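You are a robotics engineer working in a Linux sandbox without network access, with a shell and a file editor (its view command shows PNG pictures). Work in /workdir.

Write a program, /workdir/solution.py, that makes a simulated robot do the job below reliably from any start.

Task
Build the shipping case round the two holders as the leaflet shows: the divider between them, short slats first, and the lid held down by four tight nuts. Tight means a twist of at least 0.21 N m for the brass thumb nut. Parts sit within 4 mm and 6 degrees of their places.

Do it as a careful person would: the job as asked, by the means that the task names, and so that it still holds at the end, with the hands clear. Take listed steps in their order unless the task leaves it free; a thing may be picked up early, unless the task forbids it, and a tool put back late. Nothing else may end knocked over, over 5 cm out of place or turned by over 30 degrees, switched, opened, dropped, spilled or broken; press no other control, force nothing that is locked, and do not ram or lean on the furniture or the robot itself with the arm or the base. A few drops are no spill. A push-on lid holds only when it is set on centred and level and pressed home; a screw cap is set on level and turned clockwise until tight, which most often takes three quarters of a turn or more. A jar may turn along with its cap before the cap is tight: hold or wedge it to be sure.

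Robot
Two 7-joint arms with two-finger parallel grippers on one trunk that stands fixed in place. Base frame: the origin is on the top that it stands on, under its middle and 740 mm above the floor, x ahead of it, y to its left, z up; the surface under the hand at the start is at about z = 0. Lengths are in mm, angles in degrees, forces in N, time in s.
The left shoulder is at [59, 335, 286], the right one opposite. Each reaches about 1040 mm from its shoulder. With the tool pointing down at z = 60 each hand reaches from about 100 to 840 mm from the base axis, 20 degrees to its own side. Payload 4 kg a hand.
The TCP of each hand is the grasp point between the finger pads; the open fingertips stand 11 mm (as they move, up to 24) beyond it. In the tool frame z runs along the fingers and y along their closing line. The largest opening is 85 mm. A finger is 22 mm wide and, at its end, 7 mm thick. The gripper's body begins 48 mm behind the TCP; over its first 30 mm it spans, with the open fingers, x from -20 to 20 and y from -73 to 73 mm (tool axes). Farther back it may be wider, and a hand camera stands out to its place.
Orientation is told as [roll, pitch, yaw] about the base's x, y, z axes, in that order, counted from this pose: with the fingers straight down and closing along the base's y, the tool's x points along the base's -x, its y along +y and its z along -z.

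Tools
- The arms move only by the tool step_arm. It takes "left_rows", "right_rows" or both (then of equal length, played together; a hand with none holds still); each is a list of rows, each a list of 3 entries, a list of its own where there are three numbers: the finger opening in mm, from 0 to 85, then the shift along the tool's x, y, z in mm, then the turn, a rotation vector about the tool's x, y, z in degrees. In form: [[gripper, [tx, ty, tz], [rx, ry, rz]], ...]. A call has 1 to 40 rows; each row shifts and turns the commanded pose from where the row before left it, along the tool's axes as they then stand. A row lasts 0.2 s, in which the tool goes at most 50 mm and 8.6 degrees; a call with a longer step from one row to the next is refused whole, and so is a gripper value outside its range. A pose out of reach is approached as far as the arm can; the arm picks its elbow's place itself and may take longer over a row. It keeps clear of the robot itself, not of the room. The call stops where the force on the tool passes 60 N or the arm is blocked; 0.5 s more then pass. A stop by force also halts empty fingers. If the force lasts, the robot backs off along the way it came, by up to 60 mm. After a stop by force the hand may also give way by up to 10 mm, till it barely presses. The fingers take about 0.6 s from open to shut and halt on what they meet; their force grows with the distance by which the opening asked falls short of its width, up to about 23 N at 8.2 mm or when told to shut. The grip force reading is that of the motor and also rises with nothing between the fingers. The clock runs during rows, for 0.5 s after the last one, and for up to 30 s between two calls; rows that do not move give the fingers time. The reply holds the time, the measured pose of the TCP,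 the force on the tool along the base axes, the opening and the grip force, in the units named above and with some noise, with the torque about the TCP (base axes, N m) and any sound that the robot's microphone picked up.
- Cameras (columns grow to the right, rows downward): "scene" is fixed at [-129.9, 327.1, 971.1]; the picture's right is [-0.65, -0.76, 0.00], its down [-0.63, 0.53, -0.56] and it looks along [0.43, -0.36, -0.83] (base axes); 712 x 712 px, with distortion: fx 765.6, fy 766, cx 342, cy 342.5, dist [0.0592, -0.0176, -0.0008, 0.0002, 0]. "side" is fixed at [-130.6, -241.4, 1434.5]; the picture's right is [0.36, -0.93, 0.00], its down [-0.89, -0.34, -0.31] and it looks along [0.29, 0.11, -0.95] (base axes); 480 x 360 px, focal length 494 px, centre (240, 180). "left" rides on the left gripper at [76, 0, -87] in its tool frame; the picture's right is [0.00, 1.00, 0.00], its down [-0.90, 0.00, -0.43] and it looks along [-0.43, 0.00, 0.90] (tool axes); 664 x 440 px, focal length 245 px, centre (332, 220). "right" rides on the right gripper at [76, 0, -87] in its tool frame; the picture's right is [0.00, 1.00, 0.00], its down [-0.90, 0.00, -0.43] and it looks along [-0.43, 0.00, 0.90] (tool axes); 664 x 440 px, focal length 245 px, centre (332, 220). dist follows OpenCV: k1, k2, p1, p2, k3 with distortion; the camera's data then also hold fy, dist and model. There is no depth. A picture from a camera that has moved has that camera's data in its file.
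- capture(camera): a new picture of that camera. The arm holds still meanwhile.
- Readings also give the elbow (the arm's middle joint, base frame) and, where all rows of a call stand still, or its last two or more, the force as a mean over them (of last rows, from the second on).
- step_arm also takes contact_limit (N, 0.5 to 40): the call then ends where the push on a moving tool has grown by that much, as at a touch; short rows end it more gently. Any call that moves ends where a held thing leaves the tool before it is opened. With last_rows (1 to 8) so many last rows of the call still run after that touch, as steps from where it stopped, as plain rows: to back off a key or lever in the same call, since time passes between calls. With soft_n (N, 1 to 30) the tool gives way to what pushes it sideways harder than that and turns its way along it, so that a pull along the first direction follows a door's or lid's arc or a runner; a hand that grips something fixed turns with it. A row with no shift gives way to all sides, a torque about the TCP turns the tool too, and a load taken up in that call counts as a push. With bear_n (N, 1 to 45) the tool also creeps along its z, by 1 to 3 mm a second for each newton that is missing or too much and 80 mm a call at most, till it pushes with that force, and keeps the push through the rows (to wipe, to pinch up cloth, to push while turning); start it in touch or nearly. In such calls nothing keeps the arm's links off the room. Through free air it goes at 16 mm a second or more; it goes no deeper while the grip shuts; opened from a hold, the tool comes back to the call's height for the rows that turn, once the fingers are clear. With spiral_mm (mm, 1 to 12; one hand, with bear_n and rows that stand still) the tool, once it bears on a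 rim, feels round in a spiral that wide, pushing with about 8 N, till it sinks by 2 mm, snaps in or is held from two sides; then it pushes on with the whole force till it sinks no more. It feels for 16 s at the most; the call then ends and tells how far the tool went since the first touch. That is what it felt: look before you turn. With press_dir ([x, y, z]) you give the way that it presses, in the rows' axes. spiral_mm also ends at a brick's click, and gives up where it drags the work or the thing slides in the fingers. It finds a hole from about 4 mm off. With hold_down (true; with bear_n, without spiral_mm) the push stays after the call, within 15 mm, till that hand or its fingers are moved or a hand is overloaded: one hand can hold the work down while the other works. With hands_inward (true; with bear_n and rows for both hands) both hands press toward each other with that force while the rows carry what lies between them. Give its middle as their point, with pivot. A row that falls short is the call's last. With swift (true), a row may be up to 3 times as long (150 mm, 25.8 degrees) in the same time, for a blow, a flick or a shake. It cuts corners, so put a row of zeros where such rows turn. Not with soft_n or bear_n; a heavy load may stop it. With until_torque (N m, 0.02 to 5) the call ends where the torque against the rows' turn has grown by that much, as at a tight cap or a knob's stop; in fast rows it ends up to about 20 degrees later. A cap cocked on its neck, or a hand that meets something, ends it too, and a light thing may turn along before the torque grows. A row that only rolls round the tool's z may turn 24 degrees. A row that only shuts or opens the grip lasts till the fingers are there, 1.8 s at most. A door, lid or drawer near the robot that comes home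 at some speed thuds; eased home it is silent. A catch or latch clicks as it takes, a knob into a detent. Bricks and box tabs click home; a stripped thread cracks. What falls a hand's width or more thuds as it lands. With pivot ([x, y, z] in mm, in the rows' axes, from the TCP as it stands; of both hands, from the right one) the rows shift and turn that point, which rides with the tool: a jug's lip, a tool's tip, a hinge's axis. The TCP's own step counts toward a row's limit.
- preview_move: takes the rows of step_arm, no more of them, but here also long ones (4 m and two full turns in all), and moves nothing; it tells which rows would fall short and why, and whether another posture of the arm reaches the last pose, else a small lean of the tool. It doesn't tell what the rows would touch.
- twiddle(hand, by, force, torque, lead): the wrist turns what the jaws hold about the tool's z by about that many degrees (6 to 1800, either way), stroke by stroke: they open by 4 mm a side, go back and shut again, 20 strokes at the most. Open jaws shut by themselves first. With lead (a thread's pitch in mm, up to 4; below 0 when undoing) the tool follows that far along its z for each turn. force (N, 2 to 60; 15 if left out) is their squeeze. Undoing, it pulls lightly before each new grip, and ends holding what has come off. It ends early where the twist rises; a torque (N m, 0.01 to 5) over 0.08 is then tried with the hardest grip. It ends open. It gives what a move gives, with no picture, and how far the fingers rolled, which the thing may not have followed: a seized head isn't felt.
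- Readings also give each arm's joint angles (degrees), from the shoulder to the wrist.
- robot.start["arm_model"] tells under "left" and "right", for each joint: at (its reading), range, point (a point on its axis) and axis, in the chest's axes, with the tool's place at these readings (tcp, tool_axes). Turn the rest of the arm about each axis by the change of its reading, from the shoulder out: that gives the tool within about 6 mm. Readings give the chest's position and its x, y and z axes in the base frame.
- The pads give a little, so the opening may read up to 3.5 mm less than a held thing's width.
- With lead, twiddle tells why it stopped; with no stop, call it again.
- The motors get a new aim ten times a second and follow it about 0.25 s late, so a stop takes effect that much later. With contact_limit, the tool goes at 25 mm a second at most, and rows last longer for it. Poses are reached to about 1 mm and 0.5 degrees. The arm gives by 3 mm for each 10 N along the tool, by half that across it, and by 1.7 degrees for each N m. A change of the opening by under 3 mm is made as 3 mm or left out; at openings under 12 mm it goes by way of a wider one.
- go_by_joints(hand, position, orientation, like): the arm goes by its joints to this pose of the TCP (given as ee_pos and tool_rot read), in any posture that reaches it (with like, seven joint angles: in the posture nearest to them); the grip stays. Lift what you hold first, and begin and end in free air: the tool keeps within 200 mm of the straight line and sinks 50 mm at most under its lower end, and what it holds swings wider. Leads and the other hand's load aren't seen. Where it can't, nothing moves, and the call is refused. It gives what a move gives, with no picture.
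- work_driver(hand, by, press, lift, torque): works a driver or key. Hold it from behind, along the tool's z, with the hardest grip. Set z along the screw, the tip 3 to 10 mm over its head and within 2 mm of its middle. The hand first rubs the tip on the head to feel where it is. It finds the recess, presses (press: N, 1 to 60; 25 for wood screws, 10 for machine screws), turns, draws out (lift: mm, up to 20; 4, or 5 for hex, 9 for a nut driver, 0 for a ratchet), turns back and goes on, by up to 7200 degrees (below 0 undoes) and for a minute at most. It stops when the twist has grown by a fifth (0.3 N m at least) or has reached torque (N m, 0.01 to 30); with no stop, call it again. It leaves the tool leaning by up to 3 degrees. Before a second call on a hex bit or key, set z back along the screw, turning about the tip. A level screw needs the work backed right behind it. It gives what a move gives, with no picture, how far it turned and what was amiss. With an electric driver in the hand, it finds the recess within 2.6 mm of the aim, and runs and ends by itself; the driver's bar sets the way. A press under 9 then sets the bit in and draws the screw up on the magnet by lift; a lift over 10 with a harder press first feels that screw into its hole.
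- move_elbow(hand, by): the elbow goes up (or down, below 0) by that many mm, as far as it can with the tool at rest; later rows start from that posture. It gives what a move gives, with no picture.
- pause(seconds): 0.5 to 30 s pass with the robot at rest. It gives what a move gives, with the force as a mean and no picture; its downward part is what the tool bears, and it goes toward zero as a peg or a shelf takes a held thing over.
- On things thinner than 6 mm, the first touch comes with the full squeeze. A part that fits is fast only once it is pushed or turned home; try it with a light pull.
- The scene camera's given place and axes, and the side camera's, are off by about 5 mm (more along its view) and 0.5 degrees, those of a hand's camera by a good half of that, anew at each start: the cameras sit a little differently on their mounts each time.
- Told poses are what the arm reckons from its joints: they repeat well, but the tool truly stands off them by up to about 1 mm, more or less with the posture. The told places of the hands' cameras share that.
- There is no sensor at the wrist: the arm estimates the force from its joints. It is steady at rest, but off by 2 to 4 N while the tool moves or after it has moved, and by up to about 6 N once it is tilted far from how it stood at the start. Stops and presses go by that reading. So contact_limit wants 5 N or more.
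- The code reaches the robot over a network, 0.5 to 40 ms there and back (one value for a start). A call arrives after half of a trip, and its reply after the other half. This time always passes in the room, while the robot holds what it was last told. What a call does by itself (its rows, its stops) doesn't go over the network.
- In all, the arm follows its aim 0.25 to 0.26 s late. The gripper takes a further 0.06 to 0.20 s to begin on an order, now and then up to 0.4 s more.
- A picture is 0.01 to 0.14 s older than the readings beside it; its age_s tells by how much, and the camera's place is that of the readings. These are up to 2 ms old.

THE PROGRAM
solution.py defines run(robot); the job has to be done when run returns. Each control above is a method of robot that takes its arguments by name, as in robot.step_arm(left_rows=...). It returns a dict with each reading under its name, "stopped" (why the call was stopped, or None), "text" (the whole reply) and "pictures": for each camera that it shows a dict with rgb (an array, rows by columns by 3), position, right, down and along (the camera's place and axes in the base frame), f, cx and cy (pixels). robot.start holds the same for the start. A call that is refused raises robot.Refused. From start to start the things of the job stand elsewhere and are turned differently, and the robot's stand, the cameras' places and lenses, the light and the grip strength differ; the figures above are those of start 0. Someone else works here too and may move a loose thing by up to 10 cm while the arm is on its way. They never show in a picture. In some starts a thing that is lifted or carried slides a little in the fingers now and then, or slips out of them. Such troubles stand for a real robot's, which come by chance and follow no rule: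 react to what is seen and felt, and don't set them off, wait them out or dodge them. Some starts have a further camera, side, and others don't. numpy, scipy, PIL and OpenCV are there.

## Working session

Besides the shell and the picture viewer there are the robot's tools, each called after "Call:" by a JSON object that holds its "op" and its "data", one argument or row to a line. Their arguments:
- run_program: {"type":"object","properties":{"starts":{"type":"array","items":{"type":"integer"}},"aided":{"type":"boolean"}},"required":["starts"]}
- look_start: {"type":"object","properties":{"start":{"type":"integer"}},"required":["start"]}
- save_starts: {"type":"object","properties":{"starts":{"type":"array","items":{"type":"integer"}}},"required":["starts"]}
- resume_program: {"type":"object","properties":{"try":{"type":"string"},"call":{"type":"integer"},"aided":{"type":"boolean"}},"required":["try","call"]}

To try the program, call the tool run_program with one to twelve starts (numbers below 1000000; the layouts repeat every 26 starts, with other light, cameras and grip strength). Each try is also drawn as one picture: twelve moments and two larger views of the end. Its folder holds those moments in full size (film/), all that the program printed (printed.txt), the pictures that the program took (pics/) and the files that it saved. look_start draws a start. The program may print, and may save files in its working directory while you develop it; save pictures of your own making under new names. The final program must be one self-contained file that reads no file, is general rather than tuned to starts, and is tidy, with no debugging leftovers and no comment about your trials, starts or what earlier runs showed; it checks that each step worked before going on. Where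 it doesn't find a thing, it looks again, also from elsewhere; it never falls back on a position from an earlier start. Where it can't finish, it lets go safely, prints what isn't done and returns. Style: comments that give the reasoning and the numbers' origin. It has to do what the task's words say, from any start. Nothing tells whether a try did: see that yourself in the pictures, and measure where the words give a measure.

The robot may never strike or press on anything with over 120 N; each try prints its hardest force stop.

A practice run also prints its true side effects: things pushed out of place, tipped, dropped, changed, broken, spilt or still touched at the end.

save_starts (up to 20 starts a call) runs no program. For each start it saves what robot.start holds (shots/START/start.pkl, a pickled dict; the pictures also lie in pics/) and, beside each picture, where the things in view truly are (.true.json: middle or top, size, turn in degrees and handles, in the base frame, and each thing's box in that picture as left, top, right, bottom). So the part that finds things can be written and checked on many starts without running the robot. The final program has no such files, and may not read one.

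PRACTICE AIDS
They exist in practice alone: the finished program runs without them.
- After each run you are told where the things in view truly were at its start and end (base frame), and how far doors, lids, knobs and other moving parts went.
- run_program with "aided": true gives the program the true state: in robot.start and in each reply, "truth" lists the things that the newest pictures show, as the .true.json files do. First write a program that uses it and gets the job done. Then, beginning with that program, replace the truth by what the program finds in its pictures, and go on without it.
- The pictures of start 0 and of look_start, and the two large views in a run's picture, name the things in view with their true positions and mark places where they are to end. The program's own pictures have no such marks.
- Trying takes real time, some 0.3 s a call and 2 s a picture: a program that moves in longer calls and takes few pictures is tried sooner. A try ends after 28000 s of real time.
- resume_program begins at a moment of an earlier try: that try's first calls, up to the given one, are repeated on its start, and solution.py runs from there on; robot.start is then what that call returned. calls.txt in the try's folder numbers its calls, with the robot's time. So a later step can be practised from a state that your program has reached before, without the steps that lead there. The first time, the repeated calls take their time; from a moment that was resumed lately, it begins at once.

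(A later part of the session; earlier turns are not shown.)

```bash
cd /workdir && cat > tmp/strokes.py <<'E'
import re,glob,sys,numpy as np
rows=[]
for f in sorted(glob.glob('/workdir/runs/03[678]_*/log.txt')) if len(sys.argv)<2 else sorted(glob.glob(sys.argv[1])):
    on=False; prev=None
    for l in open(f):
        if l.startswith('== call'): on='tighten,' in l; prev=None
        m=re.match(r'#(\d+) t([\d.]+) r\S+ step_arm (\w+) (\{.*?\}) (\[.*?\]) (\[.*?\]) F (\[.*?\]) M (\[.*?\]) w (\S+) g\S+ q (\[.*?\])(.*)',l)
        if not m or not on: continue
        cur=dict(f=f.split('/')[-2],n=int(m[1]),t=float(m[2]),h=m[3],kw=eval(m[4]),p=np.array(eval(m[5])),r=eval(m[6]),F=eval(m[7]),w=float(m[9]),q=np.array(eval(m[10])),s=m[11])
        if prev and 'until_torque' in cur['kw']: rows.append((prev,cur))
        prev=cur
print(len(rows))
d=np.array([np.abs(c['q']-p['q'])[:3].max() for p,c in rows]); print('swing pct',np.percentile(d,[50,75,90,95,99,100]))
e=np.array([np.linalg.norm((c['p']-p['p'])[:2]) for p,c in rows]); print('drift pct',np.percentile(e,[50,75,90,95,99,100]))
for h in ('left','right'):
    print(h,'q7 start',np.percentile([p['q'][6] for p,c in rows if c['h']==h],[0,5,50,95,100]),'end',np.percentile([c['q'][6] for p,c in rows if c['h']==h],[0,5,50,95,100]))
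for k in list(range(30))+list(np.argsort(-d)[:12]):
    p,c=rows[k]; print(c['f'],c['n'],c['h'],'%.1fs'%(c['t']-p['t']),p['p'],p['r'][2],c['r'][2],p['q'],c['q'],np.round(np.linalg.norm(c['F'])),c['s'][:30])
E
python3 tmp/strokes.py
```

```text
726
swing pct [177.5 190.  198.  203.  207.  208. ]
drift pct [0.72456062 1.1        1.56204994 1.9868073  2.64901978 3.04795013]
left q7 start [-117.  -98.  -79.  -35.   12.] end [-98.  -80.  139.5 154.  156. ]
right q7 start [ 64.  95. 107. 153. 159.] end [-113.    -92.    -78.    103.45  134.  ]
037_start112 620 right 7.6s [ 466.6 -113.2  209.6] 46.0 75.5 [-13  57 -88  90  57  88 150] [ 73  51  88  94 -51  86 -86] 3.0   
037_start112 625 right 4.9s [ 466.7 -113.   210.1] 45.9 75.5 [-12  63 -96  90  62  96 145] [ 73  56  94  94 -56  91 -82] 2.0   
037_start112 630 right 6.8s [ 466.4 -113.1  209.8] 45.9 75.2 [-12  63 -96  90  62  95 145] [ 73  56  94  94 -56  91 -82] 3.0   
037_start112 635 right 5.4s [ 466.4 -113.4  209.8] 45.7 75.3 [-12  63 -96  90  62  96 145] [ 73  56  94  94 -56  91 -82] 4.0   
037_start112 640 right 7.4s [ 466.7 -113.1  210.3] 45.6 75.9 [-12  62 -96  90  63  95 145] [ 73  56  94  94 -56  91 -81] 6.0   
037_start112 645 right 10.1s [ 466.5 -113.2  209.5] 45.7 76.0 [-12  63 -96  90  62  96 145] [ 73  56  94  94 -56  92 -81] 1.0   
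037_start112 650 right 7.3s [ 466.7 -113.3  209.9] 45.9 110.3 [-12  63 -96  90  62  96 145] [ 70  41  72  94 -40  76 -61] 2.0  stopped in row 14 (right hand
037_start112 718 right 4.9s [ 341.6 -113.1  208.8] 55.5 85.2 [-16  41 -86 110  44  73 150] [ 95  50 103 113 -49  84 -73] 3.0   
037_start112 723 right 4.7s [ 340.8 -112.5  208.9] 55.2 85.6 [ -12   60 -104  110   57   92  133] [ 95  46  99 113 -46  80 -77] 3.0   
037_start112 728 right 4.8s [ 341.4 -111.7  209.7] 55.4 85.3 [ -13   56 -101  109   55   88  136] [ 95  49 102 113 -48  83 -75] 4.0   
037_start112 733 right 5.3s [ 341.3 -113.1  209.3] 55.4 85.2 [ -13   56 -101  109   54   88  137] [ 95  48 101 113 -48  83 -75] 4.0   
037_start112 738 right 7.0s [ 341.  -112.6  209.2] 55.4 85.2 [ -13   58 -102  109   55   90  136] [ 93  54 106 113 -51  89 -70] 5.0   
037_start112 743 right 5.4s [ 340.8 -112.8  208.9] 55.2 84.9 [ -13   56 -101  110   55   88  136] [ 96  47 100 114 -47  80 -77] 5.0   
037_start112 755 right 4.1s [ 340.6 -112.5  208.5] 6.3 123.7 [-15  42 -86 110  44  73 101] [ 94  29  80 113 -32  65 -57] 2.0  stopped in row 11 (right hand
037_start112 767 right 5.9s [ 341.7 -112.9  209.5] 6.6 84.9 [-15  42 -86 109  44  74 101] [ 96  46 100 113 -46  81 -78] 5.0   
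037_start112 826 left 7.0s [467.5  90.3 210.1] -77.7 -47.7 [ 74  52  88  91 -52  88 -87] [ -9  60 -91  88  60  92 148] 4.0   
037_start112 831 left 5.8s [467.5  91.7 209.3] -77.9 -47.4 [ 73  49  83  91 -49  84 -89] [ -9  62 -94  88  62  94 146] 4.0   
037_start112 836 left 7.1s [467.7  91.1 209. ] -77.5 -47.9 [ 74  49  83  92 -49  84 -89] [ -9  62 -94  88  62  95 146] 4.0   
037_start112 841 left 7.0s [466.9  91.8 209. ] -77.7 -47.8 [ 74  56  93  92 -56  91 -84] [ -9  62 -94  88  62  95 146] 3.0   
037_start112 846 left 6.7s [467.1  91.8 208.7] -77.7 -47.9 [ 73  49  83  92 -49  84 -89] [ -9  63 -96  88  64  96 146] 4.0   
037_start112 851 left 4.9s [467.5  91.  208.6] -77.9 -47.5 [ 74  52  88  91 -52  87 -86] [ -9  61 -93  88  62  93 147] 3.0   
037_start112 856 left 4.7s [467.7  92.2 209. ] -77.5 46.5 [ 74  52  88  91 -52  87 -86] [  0  36 -51  89  29  69  78] 3.0  stopped in row 11 (left hand)
037_start112 868 left 3.6s [467.1  91.6 208.5] -126.6 94.1 [ 72  46  78  91 -45  81 -43] [ 12  30 -28  89  15  65  42] 3.0  stopped in row 7 (left hand):
037_start112 924 left 5.0s [343.5  94.3 209. ] -86.6 -57.3 [  91   27   73  110  -29   64 -100] [-10  56 -99 107  55  87 138] 4.0   
037_start112 929 left 7.6s [344.2  94.1 208.7] -86.8 -57.3 [ 94  55 106 110 -52  90 -71] [ -10   58 -101  108   56   90  137] 6.0   
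037_start112 934 left 5.9s [343.7  94.3 208.8] -86.8 -57.2 [ 94  55 106 111 -52  91 -71] [ -10   57 -100  108   56   88  138] 5.0   
037_start112 939 left 6.4s [344.3  94.6 208.7] -86.9 -56.8 [ 95  51 102 111 -50  86 -74] [  -9   60 -103  108   58   92  134] 2.0   
037_start112 944 left 4.7s [343.3  93.9 208.2] -87.1 -56.9 [ 95  47  98 110 -47  82 -78] [-11  55 -98 108  55  86 138] 6.0   
037_start112 949 left 6.6s [343.8  94.6 207.6] -86.9 -56.7 [ 94  51 102 111 -50  86 -74] [  -9   60 -103  108   58   92  134] 3.0   
037_start112 961 left 4.1s [343.   94.5 207.4] -136.2 -56.7 [ 96  38  89 111 -40  73 -37] [-11  54 -96 108  54  85 139] 4.0   
038_start135 759 right 5.3s [ 340.9 -111.9  208.9] 55.8 85.0 [ -12   58 -102  109   56   90  135] [ 94  54 106 113 -51  89 -71] 3.0   
038_start134 760 right 6.6s [ 340.5 -162.7  209.2] 48.5 78.1 [ -23   54 -103  114   52   86  135] [ 91  47 105 118 -46  82 -73] 5.0   
037_start116 773 right 5.4s [337.7 -95.6 209.5] 58.1 87.3 [  -9   60 -104  108   58   93  134] [ 96  53 104 112 -50  87 -73] 7.0   
037_start112 738 right 7.0s [ 341.  -112.6  209.2] 55.4 85.2 [ -13   58 -102  109   55   90  136] [ 93  54 106 113 -51  89 -70] 5.0   
038_start133 1073 left 5.4s [337.7  78.5 208.7] -89.5 -59.5 [ 96  56 105 110 -53  91 -72] [  -6   61 -103  107   59   93  135] 4.0   
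037_start116 778 right 4.7s [337.9 -94.9 209.6] 57.8 87.7 [  -8   61 -104  108   58   93  134] [ 95  53 104 111 -50  88 -72] 6.0   
038_start129 710 right 5.1s [ 335.4 -215.4  210.4] 39.6 70.0 [ -35   51 -105  118   49   83  134] [ 90  35 102 122 -37  71 -82] 4.0   
038_start129 725 right 5.1s [ 335.7 -215.5  209.3] 39.9 69.6 [ -35   52 -105  119   50   83  133] [ 90  35 102 122 -37  70 -83] 3.0   
037_start113 1008 left 6.9s [344.3 195.  208.5] -73.5 -42.8 [ 88  44 105 119 -43  79 -74] [ -31   51 -102  116   50   82  136] 5.0   
037_start118 1097 left 7.2s [332.9 188.2 209.6] -75.6 -45.5 [ 92  41 104 120 -41  76 -76] [ -29   51 -103  117   50   82  136] 2.0   
037_start112 929 left 7.6s [344.2  94.1 208.7] -86.8 -57.3 [ 94  55 106 110 -52  90 -71] [ -10   58 -101  108   56   90  137] 6.0   
038_start133 796 right 6.6s [ 341.4 -129.6  209.6] 52.9 83.0 [ -15   60 -106  111   56   92  132] [ 95  45 100 115 -45  79 -77] 4.0   
```

```bash
cd /workdir && awk '/== call.*tighten,/{n++} n==2' runs/038_start135/log.txt | grep -v fit | sed -e 's/ r[0-9.]* step_arm//' | cut -c1-200 | head -90
```

```text
== call 745 real 1673s: tighten, 5 steps left, next tighten
#746 t1011.3 right {'right_rows': 3} [342.8, -112.3, 249.5] [0.1, 0.3, -124.5] F [-0.2, 0.8, -0.3] M [-0.21, -0.06, 0.05] w 34.5 g0 q [75, 12, 45, 108, -9, 64, 29]  
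#749 t1015.5 right {'right_rows': 8} [342.9, -111.8, 249.2] [-0.2, -0.3, 55.7] F [1.4, 0.2, 0.1] M [-0.03, 0.24, -0.06] w 34.5 g0 q [-18, 34, -85, 105, 36, 75, 159]  
#752 t1018.9 right {'right_rows': 9, 'contact_limit': 8} [342.7, -112.9, 208.9] [0.1, 0.2, 55.5] F [0.7, 0.8, 2.3] M [-0.08, 0.1, 0.1] w 34.5 g0 q [-15, 37, -81, 109, 39, 70, 156]  
#753 t1019.8 right {'right_rows': 1} [342.8, -112.9, 209.0] [0.1, 0.2, 55.5] F [0.9, 0.8, 2.8] M [-0.09, 0.09, 0.1] w 26.0 g44 q [-15, 37, -81, 109, 39, 70, 156]  
#754 t1024.7 right {'right_rows': 14, 'until_torque': 0.25200000000000006} [340.8, -112.0, 207.9] [0.0, -0.2, 85.5] F [-3.1, 0.2, 0.2] M [-0.01, -0.19, -0.11] w 25.5 g44 q [93, 54, 107, 113, -51, 89, 
#755 t1025.7 right {'right_rows': 1} [342.0, -112.9, 207.8] [0.2, -0.1, 85.7] F [1.5, -0.6, -0.1] M [0.01, 0.08, -0.07] w 34.8 g0 q [93, 54, 106, 113, -51, 89, -70]  
#756 t1030.4 right {'right_rows': 14} [342.5, -113.0, 208.1] [0.5, 0.1, 55.6] F [1.6, -0.2, 0.1] M [-0.07, 0.07, -0.04] w 34.8 g0 q [-13, 58, -103, 109, 56, 90, 136]  
#757 t1031.1 right {'right_rows': 1, 'contact_limit': 8} [342.3, -112.8, 208.6] [-0.1, -0.1, 55.6] F [1.0, 0.9, 0.2] M [-0.29, 0.0, -0.01] w 34.8 g0 q [-13, 58, -103, 110, 56, 90, 135]  
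#758 t1032.0 right {'right_rows': 1} [340.9, -111.9, 208.9] [-0.2, 0.3, 55.8] F [-0.1, 1.6, 1.2] M [-0.04, 0.2, -0.02] w 27.5 g44 q [-12, 58, -102, 109, 56, 90, 135]  
#759 t1037.3 right {'right_rows': 14, 'until_torque': 0.25200000000000006} [341.6, -111.9, 207.7] [-0.2, 0.1, 85.0] F [-1.8, 2.2, 0.9] M [-0.08, 0.06, -0.03] w 27.5 g44 q [94, 54, 106, 113, -51, 89, -
#760 t1038.3 right {'right_rows': 1} [342.7, -112.1, 207.8] [-0.2, 0.1, 85.0] F [0.3, 0.3, -0.4] M [-0.14, -0.09, -0.14] w 35.2 g0 q [93, 54, 106, 113, -51, 89, -71]  
#761 t1043.0 right {'right_rows': 14} [343.1, -112.2, 207.9] [0.1, 0.1, 55.9] F [-0.3, 0.4, 0.0] M [-0.05, -0.1, -0.06] w 35.2 g0 q [-13, 58, -102, 109, 56, 90, 136]  
#762 t1043.8 right {'right_rows': 1, 'contact_limit': 8} [342.0, -113.2, 208.6] [-0.5, -0.1, 55.2] F [0.7, -0.3, 0.0] M [-0.02, 0.19, -0.14] w 35.2 g0 q [-13, 58, -102, 110, 56, 90, 135]  
#763 t1044.7 right {'right_rows': 1} [341.3, -112.9, 208.7] [-0.3, -0.1, 55.2] F [-1.2, 1.9, 1.0] M [-0.09, 0.24, -0.12] w 27.5 g44 q [-13, 58, -102, 110, 56, 90, 135]  
#764 t1050.8 right {'right_rows': 14, 'until_torque': 0.25200000000000006} [342.2, -112.8, 207.9] [0.0, 0.1, 167.8] F [0.1, -1.4, -0.3] M [0.01, -0.11, -0.04] w 27.5 g44 q [90, 24, 71, 113, -26, 62, -
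#765 t1051.7 right {'right_rows': 1} [342.2, -112.9, 207.9] [0.0, 0.1, 167.8] F [0.1, -1.3, -0.4] M [0.06, -0.11, -0.03] w 35.2 g0 q [90, 24, 71, 113, -26, 62, -20]  
#766 t1055.4 right {'right_rows': 11} [342.5, -112.5, 208.3] [0.0, -0.4, 55.9] F [0.6, 0.3, 0.5] M [-0.06, 0.04, 0.1] w 35.2 g0 q [-13, 59, -103, 110, 56, 90, 135]  
#767 t1056.1 right {'right_rows': 1, 'contact_limit': 8} [342.2, -112.4, 208.1] [0.0, 0.4, 55.2] F [1.5, -0.4, 0.2] M [-0.02, 0.21, 0.11] w 35.2 g0 q [-12, 58, -103, 109, 56, 91, 135]  
#768 t1057.1 right {'right_rows': 1} [342.2, -112.4, 208.2] [0.0, 0.4, 55.2] F [1.4, -0.4, 0.5] M [0.04, 0.23, 0.1] w 27.2 g44 q [-12, 58, -103, 109, 56, 91, 135]  
#769 t1057.8 right {'right_rows': 1} [342.3, -112.4, 208.2] [0.0, 0.3, 48.0] F [0.2, 3.6, 0.4] M [-0.14, 0.04, 0.05] w 27.2 g44 q [-13, 57, -101, 109, 55, 89, 129]  
#770 t1058.5 right {'right_rows': 1} [342.3, -112.5, 208.1] [0.0, 0.3, 41.2] F [1.0, 2.3, -0.3] M [-0.29, 0.07, -0.08] w 27.2 g43 q [-13, 56, -100, 109, 54, 87, 123]  
#771 t1059.2 right {'right_rows': 1} [342.3, -112.5, 208.1] [-0.1, 0.3, 34.2] F [1.3, 0.2, 0.1] M [-0.01, 0.18, -0.09] w 27.2 g44 q [-14, 54, -98, 109, 53, 86, 117]  
#772 t1060.0 right {'right_rows': 1} [342.3, -112.5, 208.1] [-0.1, 0.3, 27.5] F [1.8, 0.9, 0.9] M [-0.16, 0.24, -0.03] w 27.2 g44 q [-14, 53, -97, 109, 52, 84, 112]  
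#773 t1060.7 right {'right_rows': 1} [342.4, -112.6, 208.1] [-0.1, 0.3, 20.3] F [1.5, -0.1, 0.3] M [0.0, 0.18, -0.09] w 27.2 g44 q [-14, 52, -96, 109, 51, 83, 106]  
#774 t1061.4 right {'right_rows': 1} [342.4, -112.6, 208.1] [-0.1, 0.4, 13.3] F [-0.2, -0.5, -0.5] M [0.09, -0.12, -0.08] w 27.2 g44 q [-15, 50, -95, 109, 50, 81, 100]  
#775 t1062.3 right {'right_rows': 1} [342.4, -112.6, 208.0] [-0.1, 0.1, 6.2] F [0.5, 0.4, 0.4] M [-0.06, -0.02, -0.05] w 26.8 g44 q [-15, 48, -93, 109, 49, 80, 94]  
#776 t1068.2 right {'right_rows': 12, 'until_torque': 0.25200000000000006} [340.6, -111.8, 206.9] [-0.1, -0.1, 85.5] F [-3.6, -1.4, 1.1] M [0.16, -0.15, 0.02] w 25.5 g44 q [94, 52, 104, 113, -50, 86, 
#777 t1069.1 right {'right_rows': 1} [342.1, -112.9, 207.3] [-0.2, 0.3, 85.4] F [0.4, 0.8, 0.5] M [-0.15, -0.02, -0.06] w 34.8 g0 q [94, 52, 104, 113, -49, 86, -72]  
#778 t1073.9 right {'right_rows': 14} [342.5, -113.0, 207.7] [0.1, 0.1, 55.7] F [1.2, -0.6, -0.2] M [0.11, 0.16, 0.04] w 34.8 g0 q [-13, 58, -103, 110, 56, 90, 135]  
#779 t1074.7 right {'right_rows': 1, 'contact_limit': 8} [342.7, -113.1, 209.3] [-0.1, 0.4, 55.3] F [0.7, 0.9, 0.2] M [-0.2, 0.09, 0.04] w 34.8 g0 q [-12, 58, -102, 109, 56, 90, 135]  
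#780 t1075.6 right {'right_rows': 1} [341.3, -112.1, 209.5] [0.1, 0.4, 55.5] F [-3.1, 2.3, 1.3] M [-0.09, -0.02, 0.01] w 27.5 g44 q [-12, 58, -103, 109, 56, 90, 135]  
#781 t1076.3 right {'right_rows': 1} [341.3, -112.2, 209.5] [0.1, 0.1, 48.7] F [-2.5, 1.6, 2.1] M [-0.03, 0.03, -0.03] w 27.5 g44 q [-13, 57, -101, 109, 55, 89, 130]  
#782 t1077.0 right {'right_rows': 1} [341.3, -112.2, 209.5] [0.0, 0.1, 41.7] F [-1.1, 1.1, 2.2] M [0.18, 0.32, -0.05] w 27.5 g44 q [-14, 55, -100, 109, 54, 87, 124]  
#783 t1077.8 right {'right_rows': 1} [341.4, -112.2, 209.4] [0.0, 0.1, 34.7] F [-2.4, 1.9, 3.3] M [-0.17, 0.23, -0.13] w 27.5 g44 q [-14, 54, -99, 109, 53, 85, 118]  
#784 t1078.5 right {'right_rows': 1} [341.4, -112.2, 209.4] [0.0, 0.1, 27.6] F [-2.1, 1.6, 3.3] M [-0.06, 0.17, -0.07] w 27.5 g45 q [-14, 52, -97, 109, 52, 84, 112]  
#785 t1079.2 right {'right_rows': 1} [341.5, -112.3, 209.4] [0.0, 0.2, 20.5] F [-2.3, -0.4, 3.5] M [-0.14, 0.1, 0.01] w 27.5 g43 q [-14, 51, -96, 109, 51, 82, 106]  
#786 t1079.9 right {'right_rows': 1} [341.5, -112.3, 209.3] [0.0, 0.2, 13.6] F [-2.3, -0.4, 2.5] M [-0.08, 0.12, 0.02] w 27.5 g44 q [-15, 50, -94, 109, 50, 81, 101]  
#787 t1080.6 right {'right_rows': 1} [341.5, -112.3, 209.3] [0.0, 0.2, 6.8] F [-3.1, -0.1, 3.0] M [-0.12, -0.01, -0.05] w 27.5 g44 q [-15, 48, -93, 109, 49, 79, 96]  
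#788 t1086.4 right {'right_rows': 12, 'until_torque': 0.25200000000000006} [342.3, -112.7, 208.2] [-0.2, 0.2, 85.0] F [-4.2, -0.3, -0.8] M [-0.14, -0.02, 0.03] w 27.5 g43 q [94, 52, 104, 113, -50, 86,
#789 t1088.7 right {'right_rows': 1} [342.4, -112.7, 208.1] [-0.2, 0.1, 85.0] F [1.0, 0.0, 0.0] M [-0.06, 0.08, -0.02] w 35.2 g0 q [94, 52, 104, 113, -50, 86, -73]  
#790 t1093.5 right {'right_rows': 14} [343.1, -112.4, 207.5] [-0.1, 0.1, 55.8] F [1.7, 0.0, 0.9] M [-0.15, 0.23, -0.05] w 35.2 g0 q [-13, 58, -102, 110, 56, 90, 136]  
#791 t1094.3 right {'right_rows': 1, 'contact_limit': 8} [341.7, -112.6, 209.4] [-0.2, 0.2, 55.6] F [1.1, 0.6, -0.3] M [-0.21, 0.18, -0.13] w 35.2 g0 q [-13, 58, -102, 109, 56, 90, 135]  
#792 t1095.2 right {'right_rows': 1} [342.0, -112.8, 209.5] [-0.3, 0.2, 55.6] F [2.6, -0.6, 0.1] M [-0.12, 0.21, -0.11] w 27.5 g44 q [-13, 58, -102, 109, 56, 90, 135]  
#793 t1095.9 right {'right_rows': 1} [342.0, -112.8, 209.5] [-0.3, 0.2, 48.4] F [0.6, 0.9, 0.4] M [-0.21, 0.12, -0.01] w 27.5 g44 q [-13, 56, -101, 109, 55, 88, 129]  
#794 t1096.7 right {'right_rows': 1} [342.0, -112.8, 209.5] [-0.3, 0.2, 41.5] F [1.1, 0.8, 0.5] M [-0.07, -0.04, -0.12] w 27.5 g44 q [-14, 55, -100, 109, 54, 87, 124]  
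#795 t1097.4 right {'right_rows': 1} [342.0, -112.8, 209.4] [-0.3, 0.2, 34.5] F [1.5, 1.9, 1.0] M [-0.28, 0.26, -0.08] w 27.5 g44 q [-14, 53, -98, 109, 53, 85, 118]  
#796 t1098.1 right {'right_rows': 1} [342.0, -112.8, 209.4] [-0.3, 0.2, 27.4] F [0.8, 1.0, 1.1] M [-0.06, -0.02, 0.15] w 27.5 g44 q [-14, 52, -97, 109, 52, 84, 112]  
#797 t1098.8 right {'right_rows': 1} [342.0, -112.8, 209.4] [-0.3, 0.2, 20.5] F [0.0, -0.3, 0.2] M [0.12, -0.04, -0.1] w 27.5 g43 q [-14, 50, -95, 109, 51, 82, 107]  
#798 t1099.5 right {'right_rows': 1} [342.0, -112.7, 209.4] [-0.3, 0.2, 13.2] F [1.8, 0.5, 0.8] M [-0.12, 0.23, -0.05] w 27.5 g44 q [-15, 49, -94, 109, 50, 81, 101]  
#799 t1100.3 right {'right_rows': 1} [342.0, -112.7, 209.3] [-0.3, 0.2, 6.4] F [0.4, 0.8, 0.2] M [-0.09, -0.02, 0.04] w 27.5 g44 q [-15, 48, -93, 109, 49, 80, 95]  
#800 t1104.3 right {'right_rows': 12, 'until_torque': 0.25200000000000006} [339.8, -111.7, 208.1] [-0.1, 0.0, 85.4] F [-2.6, -2.7, -0.1] M [-0.04, 0.12, -0.01] w 27.5 g43 q [94, 52, 104, 113, -50, 86,
#801 t1106.1 right {'right_rows': 1} [339.8, -111.7, 208.1] [-0.1, 0.0, 85.6] F [1.6, 0.8, 1.0] M [-0.21, 0.19, -0.02] w 35.2 g0 q [94, 52, 104, 113, -50, 86, -72]  
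#802 t1110.8 right {'right_rows': 14} [343.0, -112.4, 208.3] [-0.2, -0.1, 55.6] F [1.2, -0.1, 0.6] M [0.01, 0.01, -0.04] w 35.2 g0 q [-13, 56, -101, 110, 55, 88, 137]  
#803 t1111.6 right {'right_rows': 1, 'contact_limit': 8} [342.2, -112.5, 209.1] [0.1, 0.4, 55.5] F [1.5, 1.3, 0.9] M [-0.05, 0.23, -0.05] w 35.2 g0 q [-13, 56, -101, 109, 54, 88, 137]  
#804 t1112.7 right {'right_rows': 1} [340.9, -111.2, 209.4] [0.4, 0.4, 55.0] F [-2.1, 3.7, 1.3] M [-0.07, 0.07, -0.09] w 26.0 g44 q [-13, 56, -101, 109, 54, 88, 137]  
#805 t1113.4 right {'right_rows': 1} [340.9, -111.4, 209.4] [0.3, 0.2, 48.3] F [-2.1, 1.9, 2.4] M [0.0, 0.04, -0.13] w 26.0 g43 q [-14, 55, -99, 109, 53, 86, 131]  
#806 t1114.1 right {'right_rows': 1} [341.0, -111.4, 209.3] [0.3, 0.2, 41.3] F [-1.3, 2.2, 2.1] M [-0.17, 0.08, -0.01] w 26.0 g43 q [-14, 53, -98, 109, 52, 85, 125]  
#807 t1114.8 right {'right_rows': 1} [341.1, -111.5, 209.3] [0.3, 0.4, 34.4] F [-0.8, 2.0, 3.5] M [0.07, 0.32, -0.08] w 26.0 g44 q [-14, 52, -96, 109, 51, 83, 120]  
#808 t1115.6 right {'right_rows': 1} [341.1, -111.5, 209.3] [0.2, 0.4, 27.3] F [-1.1, 1.5, 2.7] M [0.23, 0.25, -0.04] w 26.0 g44 q [-15, 50, -95, 109, 50, 82, 114]  
#809 t1116.3 right {'right_rows': 1} [341.2, -111.6, 209.3] [0.3, 0.4, 20.5] F [-1.7, 3.6, -0.1] M [-0.2, 0.07, 0.03] w 26.0 g44 q [-15, 49, -94, 109, 49, 80, 109]  
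#810 t1117.0 right {'right_rows': 1} [341.2, -111.7, 209.2] [0.3, 0.4, 13.5] F [-2.3, 2.5, 0.9] M [-0.1, -0.04, 0.09] w 26.0 g44 q [-15, 48, -92, 109, 48, 79, 103]  
#811 t1117.8 right {'right_rows': 1} [341.4, -111.9, 209.4] [0.2, 0.4, 6.0] F [0.2, 1.2, 0.5] M [0.31, 0.02, -0.05] w 26.0 g44 q [-15, 46, -91, 109, 47, 77, 97]  
#812 t1121.6 right {'right_rows': 12, 'until_torque': 0.25200000000000006} [340.3, -112.2, 208.4] [-0.2, -0.4, 177.0] F [2.2, 2.3, 0.7] M [-0.38, 0.48, -0.25] w 26.0 g43 q [73, 16, 44, 112, -13, 57, -
#813 t1122.5 right {'right_rows': 1} [340.3, -112.2, 208.4] [-0.2, -0.4, 177.6] F [1.3, 0.8, 1.0] M [-0.14, 0.27, -0.03] w 34.8 g0 q [72, 16, 44, 112, -13, 57, -25]  
#814 t1126.2 right {'right_rows': 10} [340.1, -111.9, 208.3] [0.6, -0.2, 56.1] F [1.4, -0.3, 0.3] M [-0.11, 0.16, 0.07] w 35.2 g0 q [-14, 56, -101, 110, 54, 87, 138]  
#815 t1126.9 right {'right_rows': 1, 'contact_limit': 8} [342.4, -112.7, 209.4] [-0.2, 0.0, 55.0] F [0.3, 1.0, 0.8] M [-0.17, 0.12, -0.01] w 34.8 g0 q [-14, 55, -100, 109, 54, 87, 137]  
#816 t1128.0 right {'right_rows': 1} [341.3, -112.0, 209.7] [-0.1, 0.0, 55.1] F [-1.2, 2.1, 1.4] M [-0.09, 0.25, -0.12] w 27.5 g43 q [-13, 55, -100, 109, 54, 87, 137]  
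#817 t1128.8 right {'right_rows': 1} [341.4, -112.2, 209.6] [0.2, 0.1, 48.3] F [-1.9, 2.3, -1.3] M [-0.1, 0.11, -0.09] w 26.8 g44 q [-14, 54, -99, 109, 53, 86, 132]  
#818 t1129.5 right {'right_rows': 1} [341.7, -111.9, 209.6] [0.0, 0.0, 41.8] F [-1.8, 1.3, 0.4] M [0.13, 0.09, 0.08] w 26.0 g44 q [-14, 52, -97, 109, 52, 84, 126]  
#819 t1130.2 right {'right_rows': 1} [341.8, -112.0, 209.6] [0.1, 0.1, 35.2] F [-1.2, 3.0, 0.6] M [-0.37, 0.15, 0.33] w 26.0 g44 q [-15, 51, -96, 109, 51, 82, 121]  
#820 t1130.9 right {'right_rows': 1} [341.8, -112.1, 209.6] [0.1, -0.1, 28.2] F [-1.4, 3.0, 0.7] M [-0.12, -0.05, 0.48] w 26.0 g44 q [-15, 50, -95, 110, 50, 81, 115]  
#821 t1131.7 right {'right_rows': 1} [342.2, -112.0, 209.6] [0.1, 0.1, 21.4] F [-1.5, 2.5, -0.2] M [-0.23, 0.02, 0.74] w 26.0 g44 q [-15, 48, -93, 109, 49, 79, 110]  
#822 t1132.4 right {'right_rows': 1} [342.4, -112.1, 209.6] [0.1, -0.3, 14.6] F [-0.9, 2.0, 1.6] M [-0.13, 0.16, 0.74] w 26.5 g44 q [-15, 47, -92, 110, 48, 78, 104]  
#823 t1133.1 right {'right_rows': 1} [342.6, -112.3, 209.5] [0.2, -0.2, 7.4] F [-0.6, 3.2, 0.6] M [0.02, -0.03, 0.57] w 27.2 g44 q [-16, 46, -91, 110, 47, 77, 98]  
#824 t1134.5 right {'right_rows': 1} [342.9, -112.7, 209.2] [-0.3, -0.2, 6.3] F [0.5, 0.9, -0.1] M [-0.16, -0.02, 0.0] w 35.2 g0 q [-15, 45, -90, 109, 47, 77, 97]  
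#825 t1135.3 right {'right_rows': 1} [342.7, -113.2, 249.7] [-0.2, -0.3, 6.2] F [1.5, 0.4, 1.0] M [-0.06, 0.23, -0.09] w 35.2 g0 q [-17, 42, -94, 105, 43, 82, 100]  
#828 t1139.3 right {'right_rows': 8} [342.1, -112.7, 249.1] [0.2, 0.0, -173.9] F [0.5, 0.4, 1.0] M [-0.05, -0.09, -0.13] w 35.2 g0 q [56, 10, 22, 107, -4, 64, -26]  
== call 830 real 2009s: put_in, 5 steps left, next nut
   plan 0.8s cost 0.6 left nut  (564.8 253.1 -0.4 | 0.0 -0.0 0.0) tool (564.8 253.1 26.2 | 0.0 -0.0 60.0) w26 o46 
#831 t1146.2 right {'right_rows': 22} [418.5, -500.2, 299.5] [0.3, -0.1, -40.1] F [1.5, 0.6, 0.3] M [-0.05, 0.13, -0.01] w 35.2 g0 q [-21, 13, 6, 93, -2, 74, 167]  
#832 t1148.7 left {'left_rows': 9} [564.7, 252.0, 227.3] [0.2, 0.1, 59.9] F [3.5, 0.9, 1.2] M [-0.1, 0.69, 0.1] w 46.5 g0 q [-20, 42, -56, 78, 34, 78, 85]  
#835 t1151.3 left {'left_rows': 5} [564.4, 252.8, 68.1] [0.2, 0.1, 59.8] F [2.8, 0.1, 0.6] M [0.08, 0.81, 0.07] w 46.5 g0 q [-18, 53, -48, 90, 45, 58, 77]  
#838 t1154.9 left {'left_rows': 10, 'contact_limit': 8} [565.6, 252.8, 26.4] [-0.2, -0.2, 59.9] F [1.6, 0.2, 1.5] M [-0.01, 0.37, 0.09] w 46.5 g0 q [-17, 56, -45, 92, 48, 53, 74]  
#841 t1157.1 left {'left_rows': 1} [565.6, 252.9, 26.7] [-0.2, -0.2, 59.9] F [1.6, 0.3, 1.6] M [-0.04, 0.37, 0.09] w 28.0 g44 q [-17, 56, -45, 92, 48, 53, 74]  
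#842 t1163.6 left {'left_rows': 30} [405.7, 219.2, 243.3] [-0.2, -0.2, 59.9] F [2.1, 1.1, -1.0] M [0.07, 0.53, 0.15] w 28.0 g44 q [-31, 25, -68, 105, 25, 67, 76]  
== call 842 real 2035s: insert, 5 steps left, next nut
#845 t1168.7 left {'left_rows': 17} [417.6, -56.8, 259.3] [-0.2, -0.3, 59.8] F [2.8, -0.7, 0.8] M [0.18, 0.61, 0.18] w 28.0 g44 q [20, 42, -55, 71, 34, 83, 49]  
#848 t1171.1 left {'left_rows': 4} [416.9, -57.5, 314.5] [0.1, -0.6, 60.3] F [1.3, 0.5, 0.7] M [-0.11, 0.29, 0.11] w 28.0 g44 q [23, 40, -54, 62, 32, 92, 51]  
#851 t1175.0 left {'left_rows': 11} [466.9, 92.9, 243.2] [0.0, -0.7, 59.4] F [2.7, -0.7, 0.7] M [0.07, 0.65, 0.07] w 28.0 g44 q [-3, 37, -58, 85, 32, 76, 63]  
```

```bash
cd /workdir && for d in runs/02[0359]_* runs/03[678]_* runs/046_*; do n=$(grep -c "slipped" $d/printed.txt); e=$(grep -E "Not done|is built" $d/printed.txt | cut -c1-40); if [ $n -gt 0 ] || ! grep -q "is built" $d/printed.txt; then echo "$(basename $d): $(grep slipped $d/printed.txt | sed -e 's/Looking again: the //' -e 's/ slipped.*//' | tr '\n' ',') | $e"; fi; done; ls -d runs/02[0359]_* runs/03[678]_* runs/046_* | wc -l
```

```text
020_start10:  | Not done: short slat, long slat, long sl
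020_start7: short slat, | Not done: short slat, long slat, long sl
023_start0:  | 
023_start1:  | 
023_start3:  | 
023_start4:  | 
023_start5:  | 
023_start6:  | 
023_start8:  | 
023_start9:  | 
025_start17: long slat, | The case is built and its four nuts are 
025_start2: long slat,short slat,long slat,lid, | The case is built and its four nuts are 
025_start20: short slat, | The case is built and its four nuts are 
025_start22: nut,nut,nut, | Not done: nut.
025_start7: short slat,nut, | Not done: nut, nut, nut.
029_start27:  | Not done: divider, holder, holder, short
029_start31: nut,nut,nut, | Not done: nut.
029_start37: nut,nut,nut, | Not done: nut.
029_start39: long slat,nut,nut, | The case is built and its four nuts are 
029_start41: long slat,nut,nut,nut,nut,nut,nut, | Not done: nut.
029_start42: nut,nut,nut, | Not done: nut.
029_start43: holder,nut,nut, | Not done: nut.
029_start44: short slat,nut,nut,nut,nut, | The case is built and its four nuts are 
036_start100: divider,nut,nut, | The case is built and its four nuts are 
036_start104: short slat, | The case is built and its four nuts are 
036_start105: nut,nut,nut,nut, | The case is built and its four nuts are 
036_start109: long slat, | The case is built and its four nuts are 
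037_start115: short slat,short slat,short slat, | The case is built and its four nuts are 
037_start119: long slat,lid, | The case is built and its four nuts are 
037_start121: short slat,nut,nut,nut, | The case is built and its four nuts are 
037_start122: long slat,nut, | The case is built and its four nuts are 
038_start126: long slat,long slat, | Not done: long slat, long slat, lid, nut
038_start130: divider, | Not done: divider, holder, holder, short
038_start131: nut,nut, | The case is built and its four nuts are 
038_start132: short slat,short slat, | The case is built and its four nuts are 
038_start134: nut, | The case is built and its four nuts are 
038_start135: long slat, | The case is built and its four nuts are 
046_start136: nut,nut,nut,nut, | The case is built and its four nuts are 
046_start139: long slat, | The case is built and its four nuts are 
046_start142: nut, | Not done: nut, tightening of a nut, tigh
046_start144: divider,nut, | The case is built and its four nuts are 
84
```

```bash
cd /workdir && for f in runs/02[0359]_*/log.txt runs/03[678]_*/log.txt; do grep -B1 "TROUBLE the .* slipped" $f | grep -v "^--" | sed -e 's/ r[0-9.]* step_arm//' -e 's/F \[.*\] w/w/' -e 's/q \[[^]]*\]//' | cut -c1-150 | paste - - | sed -e "s|^|$(basename $(dirname $f)) |" | sed -e 's/(\(left\|right\) hand).*TROUBLE//' -e 's/slipped out.*//' ; done
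```

```text
020_start7 #245 t366.7 right {'right_rows': 7} [246.7, -400.1, 247.2] [-0.1, 19.5, 3.1] w 0.0 g29  stopped in row 7  the short slat 
023_start0 #61 t110.3 right {'right_rows': 1} [403.5, -308.1, 357.2] [3.5, 0.5, -173.5] w 0.0 g18   	!! TROUBLE the holder 
023_start0 #97 t176.2 right {'right_rows': 1} [318.3, -182.7, 427.7] [-3.9, 0.2, 178.3] w 0.0 g18   	!! TROUBLE the holder 
023_start0 #132 t247.0 right {'right_rows': 1} [258.0, -347.5, 246.3] [0.2, 19.8, -5.2] w 0.0 g18   	!! TROUBLE the short slat 
023_start0 #168 t316.8 left {'left_rows': 1} [323.2, 363.3, 246.1] [0.1, 20.1, 21.2] w 0.0 g17   	!! TROUBLE the long slat 
023_start0 #226 t431.3 left {'left_rows': 1} [290.1, 276.0, 247.2] [-0.2, 19.8, 3.0] w 0.0 g17   	!! TROUBLE the long slat 
023_start1 #64 t128.0 right {'right_rows': 1} [315.6, -12.4, 369.8] [4.2, 15.4, -176.5] w 0.0 g22   	!! TROUBLE the holder 
023_start1 #98 t191.2 right {'right_rows': 1} [417.7, -321.4, 357.3] [-4.2, 0.1, 170.9] w 0.0 g22   	!! TROUBLE the holder 
023_start1 #133 t261.3 right {'right_rows': 1} [254.2, -253.3, 247.8] [0.2, 19.8, 1.2] w 0.0 g22   	!! TROUBLE the short slat 
023_start1 #170 t339.8 left {'left_rows': 1} [448.2, 83.9, 316.6] [-0.2, 19.6, 92.4] w 0.0 g22   	!! TROUBLE the long slat 
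023_start1 #227 t444.0 left {'left_rows': 1} [414.5, 162.4, 284.9] [-0.2, 20.1, 50.1] w 0.0 g21   	!! TROUBLE the long slat 
023_start3 #106 t184.3 right {'right_rows': 1} [268.6, -247.7, 246.8] [0.0, 19.8, 2.0] w 0.0 g16   	!! TROUBLE the short slat 
023_start3 #141 t257.4 left {'left_rows': 1} [307.2, 166.5, 246.4] [-0.1, 20.0, 9.2] w 0.0 g16   	!! TROUBLE the long slat 
023_start3 #186 t334.6 right {'right_rows': 1} [408.8, -128.6, 204.3] [0.3, 19.8, 1.7] w 0.0 g17   	!! TROUBLE the short slat 
023_start3 #223 t398.3 left {'left_rows': 1} [302.2, 370.2, 247.2] [0.1, 20.1, 0.1] w 0.0 g16   	!! TROUBLE the long slat 
023_start4 #60 t109.3 right {'right_rows': 1} [406.7, -201.2, 356.8] [-4.2, -0.1, 2.5] w 0.0 g33   	!! TROUBLE the holder 
023_start4 #95 t174.9 right {'right_rows': 1} [245.1, -256.7, 247.1] [-0.2, 20.1, 2.7] w 0.0 g33   	!! TROUBLE the short slat 
023_start4 #150 t286.0 right {'right_rows': 1} [442.2, -132.2, 255.0] [-0.3, 20.2, -72.6] w 0.0 g33   	!! TROUBLE the short slat 
023_start4 #186 t350.8 left {'left_rows': 1} [304.5, 223.8, 246.4] [0.3, 20.3, -0.3] w 0.0 g33   	!! TROUBLE the long slat 
023_start5 #60 t109.9 right {'right_rows': 1} [505.6, -343.4, 358.2] [3.9, 15.1, -179.6] w 0.0 g31   	!! TROUBLE the holder 
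023_start5 #95 t179.6 right {'right_rows': 1} [228.2, -170.5, 247.0] [0.0, 19.5, 11.9] w 0.0 g31   	!! TROUBLE the short slat 
023_start5 #131 t249.5 left {'left_rows': 1} [309.7, 177.6, 247.1] [-0.2, 19.9, -0.5] w 0.0 g32   	!! TROUBLE the long slat 
023_start5 #169 t322.2 right {'right_rows': 1} [359.6, -169.9, 253.7] [0.0, 20.1, 0.9] w 0.0 g31   	!! TROUBLE the short slat 
023_start5 #206 t395.3 left {'left_rows': 1} [392.8, 96.2, 317.9] [0.2, 20.2, 90.3] w 0.0 g32   	!! TROUBLE the long slat 
023_start6 #67 t131.6 right {'right_rows': 1} [355.4, 46.4, 358.8] [4.1, 14.8, -178.9] w 0.0 g33   	!! TROUBLE the holder 
023_start6 #101 t194.5 right {'right_rows': 1} [228.1, -192.6, 245.9] [0.2, 19.7, -9.7] w 0.0 g31   	!! TROUBLE the short slat 
023_start6 #140 t273.7 left {'left_rows': 1} [467.0, -3.9, 245.7] [0.3, 19.5, 90.1] w 0.0 g32   	!! TROUBLE the long slat 
023_start6 #175 t336.7 right {'right_rows': 1} [237.6, -245.7, 246.6] [-0.4, 20.1, 3.5] w 0.0 g32   	!! TROUBLE the short slat 
023_start6 #212 t411.3 left {'left_rows': 1} [353.0, 127.0, 250.1] [0.0, 20.0, 16.3] w 0.0 g32   	!! TROUBLE the long slat 
023_start8 #61 t119.2 right {'right_rows': 1} [413.1, -215.9, 357.4] [3.7, 15.1, -174.8] w 0.0 g30   	!! TROUBLE the holder 
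023_start8 #95 t187.6 right {'right_rows': 1} [534.1, -409.1, 356.5] [3.8, -0.3, -26.4] w 0.0 g31   	!! TROUBLE the holder 
023_start8 #132 t255.0 right {'right_rows': 1} [357.1, -186.6, 247.1] [0.2, 19.9, 3.3] w 0.0 g31   	!! TROUBLE the short slat 
023_start8 #174 t333.6 left {'left_rows': 1} [466.0, -4.6, 233.5] [0.4, 19.8, 90.1] w 0.0 g30   	!! TROUBLE the long slat 
023_start8 #210 t398.4 right {'right_rows': 1} [194.2, -184.8, 245.8] [0.2, 19.6, 2.5] w 0.0 g31   	!! TROUBLE the short slat 
023_start8 #246 t472.9 left {'left_rows': 1} [313.5, 226.3, 246.7] [0.1, 20.1, 0.4] w 0.0 g31   	!! TROUBLE the long slat 
023_start9 #61 t129.7 right {'right_rows': 1} [431.2, -104.3, 356.7] [3.8, 14.6, 176.5] w 0.0 g32   	!! TROUBLE the holder 
023_start9 #132 t254.9 left {'left_rows': 1} [417.4, 197.6, 316.0] [-0.2, 20.1, 90.7] w 0.0 g32   	!! TROUBLE the long slat 
023_start9 #169 t324.6 right {'right_rows': 1} [427.0, 45.7, 256.2] [-0.1, 19.6, -95.3] w 0.0 g32   	!! TROUBLE the short slat 
023_start9 #207 t393.9 left {'left_rows': 1} [417.2, 198.4, 314.2] [0.4, 20.0, 90.7] w 0.0 g32   	!! TROUBLE the long slat 
025_start17 #370 t539.0 left {'left_rows': 18} [382.5, 389.8, 265.4] [0.4, 19.9, 24.7] w 0.0 g17  stopped in row 7  the long slat 
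025_start2 #149 t250.1 left {'left_rows': 7} [267.8, 289.2, 168.3] [0.4, 19.6, 1.0] w 0.0 g30  stopped in row 5  the long slat 
025_start2 #230 t380.5 right {'right_rows': 7} [268.8, -373.3, 140.7] [0.1, 19.5, -17.6] w 0.0 g29  stopped in row 4  the short slat 
025_start2 #421 t652.7 left {'left_rows': 25} [465.4, 474.7, 263.3] [-0.2, -0.3, 152.4] w 0.0 g30  stopped in row 10  the long slat 
025_start2 #489 t771.8 right {'right_rows': 7} [199.1, 104.4, 255.2] [0.1, 20.3, -95.2] w 0.0 g30  stopped in row 7  the lid 
025_start20 #104 t183.7 right {'right_rows': 7} [363.3, -401.0, 141.2] [-0.5, 19.8, -2.0] w 0.0 g20  stopped in row 4  the short slat 
025_start22 #428 t638.8 right {'right_rows': 7} [428.3, -452.3, 245.1] [0.1, 0.4, 160.2] w 0.0 g19  stopped in row 7  the nut 
025_start22 #508 t754.1 left {'left_rows': 7} [434.5, 497.8, 119.0] [-0.5, 0.3, 79.6] w 0.0 g33  stopped in row 4  the nut 
025_start22 #542 t811.7 left {'left_rows': 7} [435.8, 497.6, 129.4] [-0.1, -0.2, 100.2] w 0.0 g32  stopped in row 4  the nut 
025_start7 #205 t325.8 right {'right_rows': 7} [205.9, -290.3, 141.4] [0.3, 26.6, -1.9] w 0.0 g29  stopped in row 4  the short slat 
025_start7 #472 t692.5 right {'right_rows': 7} [403.3, -380.2, 149.1] [0.2, -0.3, -80.1] w 0.0 g29  stopped in row 5  the nut 
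029_start31 #439 t613.0 right {'right_rows': 1} [423.7, -200.2, 245.1] [-0.3, 0.2, 140.1] w 0.0 g18   	!! TROUBLE the nut 
029_start31 #496 t707.9 right {'right_rows': 1} [361.7, -238.5, 196.1] [-0.4, 0.2, 179.7] w 0.0 g18   	!! TROUBLE the nut 
029_start31 #577 t841.3 left {'left_rows': 1} [404.9, 218.6, 244.9] [-0.1, 0.1, 80.0] w 0.0 g21   	!! TROUBLE the nut 
029_start37 #496 t703.5 right {'right_rows': 1} [458.4, -207.1, 231.5] [-0.3, -0.5, 158.4] w 0.0 g15   	!! TROUBLE the nut 
029_start37 #536 t775.5 right {'right_rows': 1} [351.0, -67.1, 296.9] [0.0, 0.2, 178.5] w 0.0 g15   	!! TROUBLE the nut 
029_start37 #607 t924.0 left {'left_rows': 1} [449.3, 206.5, 65.5] [-0.1, -0.2, 40.0] w 0.0 g16   	!! TROUBLE the nut 
029_start39 #164 t239.6 left {'left_rows': 7} [296.3, 332.2, 131.0] [0.1, 19.6, 0.2] w 0.0 g16  stopped in row 4  the long slat 
029_start39 #500 t746.0 right {'right_rows': 1} [392.9, -295.8, 68.6] [-0.1, 0.1, -179.9] w 0.0 g15   	!! TROUBLE the nut 
029_start39 #619 t942.0 left {'left_rows': 1} [404.1, 196.8, 67.5] [-0.1, 0.1, 39.7] w 0.0 g16   	!! TROUBLE the nut 
029_start41 #343 t477.1 left {'left_rows': 7} [305.5, 277.5, 130.9] [-0.2, 19.7, -3.7] w 0.0 g29  stopped in row 4  the long slat 
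029_start41 #457 t658.3 right {'right_rows': 34} [402.8, -429.1, 67.0] [0.3, -0.4, -100.2] w 0.0 g24  stopped in row 16  the nut 
029_start41 #516 t765.6 left {'left_rows': 1} [404.7, 117.6, 244.1] [-0.2, -0.2, 20.0] w 0.0 g27   	!! TROUBLE the nut 
029_start41 #551 t829.9 left {'left_rows': 14} [414.2, 50.7, 248.2] [-0.1, 0.0, 40.0] w 0.0 g28  stopped in row 5  the nut 
029_start41 #662 t1060.3 left {'left_rows': 1} [369.0, 125.3, 67.5] [0.3, 0.1, 150.0] w 0.0 g29   	!! TROUBLE the nut 
029_start41 #735 t1176.2 right {'right_rows': 14} [410.1, -421.6, 79.1] [0.4, -30.0, -103.4] w 0.0 g20  stopped in row 5  the nut 
029_start41 #772 t1244.4 right {'right_rows': 1} [439.2, -141.5, 251.6] [-0.2, 0.0, 180.0] w 0.0 g29   	!! TROUBLE the nut 
029_start42 #434 t599.5 right {'right_rows': 1} [374.7, -339.0, 115.5] [0.0, 0.1, -160.2] w 0.0 g31   	!! TROUBLE the nut 
029_start42 #495 t710.9 left {'left_rows': 1} [398.2, 116.6, 67.1] [-0.1, -0.2, -180.0] w 0.0 g29   	!! TROUBLE the nut 
029_start42 #553 t804.1 left {'left_rows': 1} [425.0, 231.4, 66.1] [0.4, -0.3, 19.7] w 0.0 g30   	!! TROUBLE the nut 
029_start43 #61 t122.5 right {'right_rows': 7} [410.4, -119.1, 289.9] [3.9, 15.1, -176.5] w 0.0 g34  stopped in row 5  the holder 
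029_start43 #527 t808.2 right {'right_rows': 1} [392.5, 74.4, 257.9] [0.2, 0.1, -179.2] w 0.0 g32   	!! TROUBLE the nut 
029_start43 #585 t899.2 left {'left_rows': 1} [447.7, 486.0, 67.1] [-0.3, 0.2, 39.9] w 0.0 g33   	!! TROUBLE the nut 
029_start44 #140 t218.3 right {'right_rows': 7} [247.5, -285.4, 140.4] [-0.3, 19.5, 13.2] w 0.0 g34  stopped in row 4  the short slat 
029_start44 #487 t665.3 right {'right_rows': 1} [378.5, -392.4, 67.0] [-0.1, 0.2, 160.0] w 0.0 g34   	!! TROUBLE the nut 
029_start44 #544 t770.5 left {'left_rows': 34} [395.0, 121.9, 244.8] [0.0, 0.2, -159.8] w 0.0 g34  stopped in row 34  the nut 
029_start44 #601 t861.8 right {'right_rows': 14} [410.2, -409.6, 229.5] [0.1, 59.7, -120.0] w 0.0 g33  stopped in row 14  the nut 
029_start44 #669 t1005.0 right {'right_rows': 1} [459.3, -179.1, 249.9] [0.1, -0.3, -98.3] w 0.0 g34   	!! TROUBLE the nut 
036_start100 #52 t111.9 left {'left_rows': 6} [480.8, 317.1, 354.6] [-0.2, 0.0, 72.3] w 0.0 g27  stopped in row 6  the divider 
036_start100 #719 t985.3 left {'left_rows': 35} [570.9, 299.8, 177.1] [0.2, 0.0, -79.8] w 0.0 g26  stopped in row 11  the nut 
036_start100 #858 t1236.3 left {'left_rows': 40} [469.5, 463.9, 246.0] [-0.1, -0.1, -163.7] w 0.0 g28  stopped in row 31  the nut 
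036_start104 #288 t397.4 right {'right_rows': 7} [210.0, -401.5, 159.9] [-0.2, 26.6, 1.9] w 0.0 g17  stopped in row 5  the short slat 
036_start105 #630 t850.1 right {'right_rows': 34} [369.7, -251.5, 67.2] [-0.3, 0.0, 179.7] w 0.0 g19  stopped in row 22  the nut 
036_start105 #744 t1020.1 right {'right_rows': 14} [405.4, -272.6, 85.7] [0.5, 59.5, -99.8] w 0.0 g19  stopped in row 6  the nut 
036_start105 #813 t1153.8 right {'right_rows': 40, 'contact_limit': 8} [420.9, -509.9, 73.2] [0.5, 50.0, -134.5] w 0.0 g19  stopped in row 35  the nut 
036_start105 #886 t1280.7 right {'right_rows': 40, 'contact_limit': 8} [370.2, -456.5, 189.0] [0.3, -29.8, 90.1] w 0.0 g19  stopped in row 12  the nut 
036_start109 #469 t611.1 left {'left_rows': 7} [291.4, 438.4, 247.8] [0.2, 19.6, -1.6] w 0.0 g16  stopped in row 7  the long slat 
037_start115 #146 t221.9 right {'right_rows': 7} [217.6, -302.1, 208.1] [0.1, 26.6, 2.7] w 0.0 g24  stopped in row 6  the short slat 
037_start115 #432 t667.9 right {'right_rows': 7} [299.0, -541.4, 187.0] [0.1, 0.2, 179.8] w 0.0 g23  stopped in row 6  the short slat 
037_start115 #616 t937.2 right {'right_rows': 7} [271.8, -500.5, 150.9] [0.2, 19.8, -4.6] w 0.0 g23  stopped in row 5  the short slat 
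037_start119 #477 t594.3 left {'left_rows': 4} [328.9, -101.0, 256.7] [-0.1, 20.1, 90.0] w 0.0 g22  stopped in row 4  the long slat 
037_start119 #604 t809.5 left {'left_rows': 4} [286.3, -70.6, 266.8] [-0.1, 19.8, 88.3] w 0.0 g22  stopped in row 4  the lid 
037_start121 #412 t544.5 right {'right_rows': 7} [361.2, -376.3, 156.8] [0.1, -0.2, -152.1] w 0.0 g34  stopped in row 5  the short slat 
037_start121 #846 t1190.2 left {'left_rows': 38} [409.9, 425.9, 66.3] [0.0, -0.1, 60.4] w 0.0 g33  stopped in row 16  the nut 
037_start121 #982 t1416.0 left {'left_rows': 40} [550.5, 485.6, 66.9] [-0.2, -0.2, 59.7] w 0.0 g33  stopped in row 7  the nut 
037_start121 #1031 t1492.1 left {'left_rows': 40} [537.2, 483.7, 66.7] [0.1, -0.1, 39.9] w 0.0 g34  stopped in row 8  the nut 
037_start122 #205 t283.1 left {'left_rows': 7} [304.1, 123.9, 198.7] [0.0, 19.6, 0.3] w 0.0 g30  stopped in row 6  the long slat 
037_start122 #797 t1097.4 right {'right_rows': 34} [377.9, -334.9, 239.3] [-0.5, 0.2, 159.9] w 0.0 g31  stopped in row 34  the nut 
038_start126 #358 t480.5 left {'left_rows': 7} [315.3, 336.1, 159.6] [0.1, 19.6, 0.1] w 0.0 g24  stopped in row 5  the long slat 
038_start126 #407 t566.0 left {'left_rows': 7} [267.4, 510.5, 167.1] [0.0, 0.0, 172.0] w 0.0 g24  stopped in row 5  the long slat 
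038_start130 #49 t94.9 left {'left_rows': 6} [466.6, 183.0, 321.3] [0.1, 0.0, 75.9] w 0.0 g20  stopped in row 5  the divider 
038_start131 #832 t1122.9 left {'left_rows': 38} [398.1, 292.6, 66.8] [-0.1, -0.2, 140.1] w 0.0 g18  stopped in row 24  the nut 
038_start131 #995 t1389.7 left {'left_rows': 14} [426.1, 480.6, 76.9] [0.1, 59.6, -90.0] w 0.0 g16  stopped in row 6  the nut 
038_start132 #187 t289.8 right {'right_rows': 3} [412.2, -13.1, 247.6] [0.0, 19.9, -0.1] w 0.0 g29  stopped in row 3  the short slat 
038_start132 #293 t443.4 right {'right_rows': 7} [269.2, -374.7, 237.5] [0.2, 19.9, -17.3] w 0.0 g26  stopped in row 7  the short slat 
038_start134 #677 t903.0 right {'right_rows': 11} [422.6, -243.8, 248.9] [-0.2, -0.1, -139.9] w 0.0 g35  stopped in row 4  the nut 
038_start135 #322 t423.1 left {'left_rows': 7} [262.3, 277.3, 188.9] [-0.3, 19.6, -1.2] w 0.0 g35  stopped in row 6  the long slat 
```

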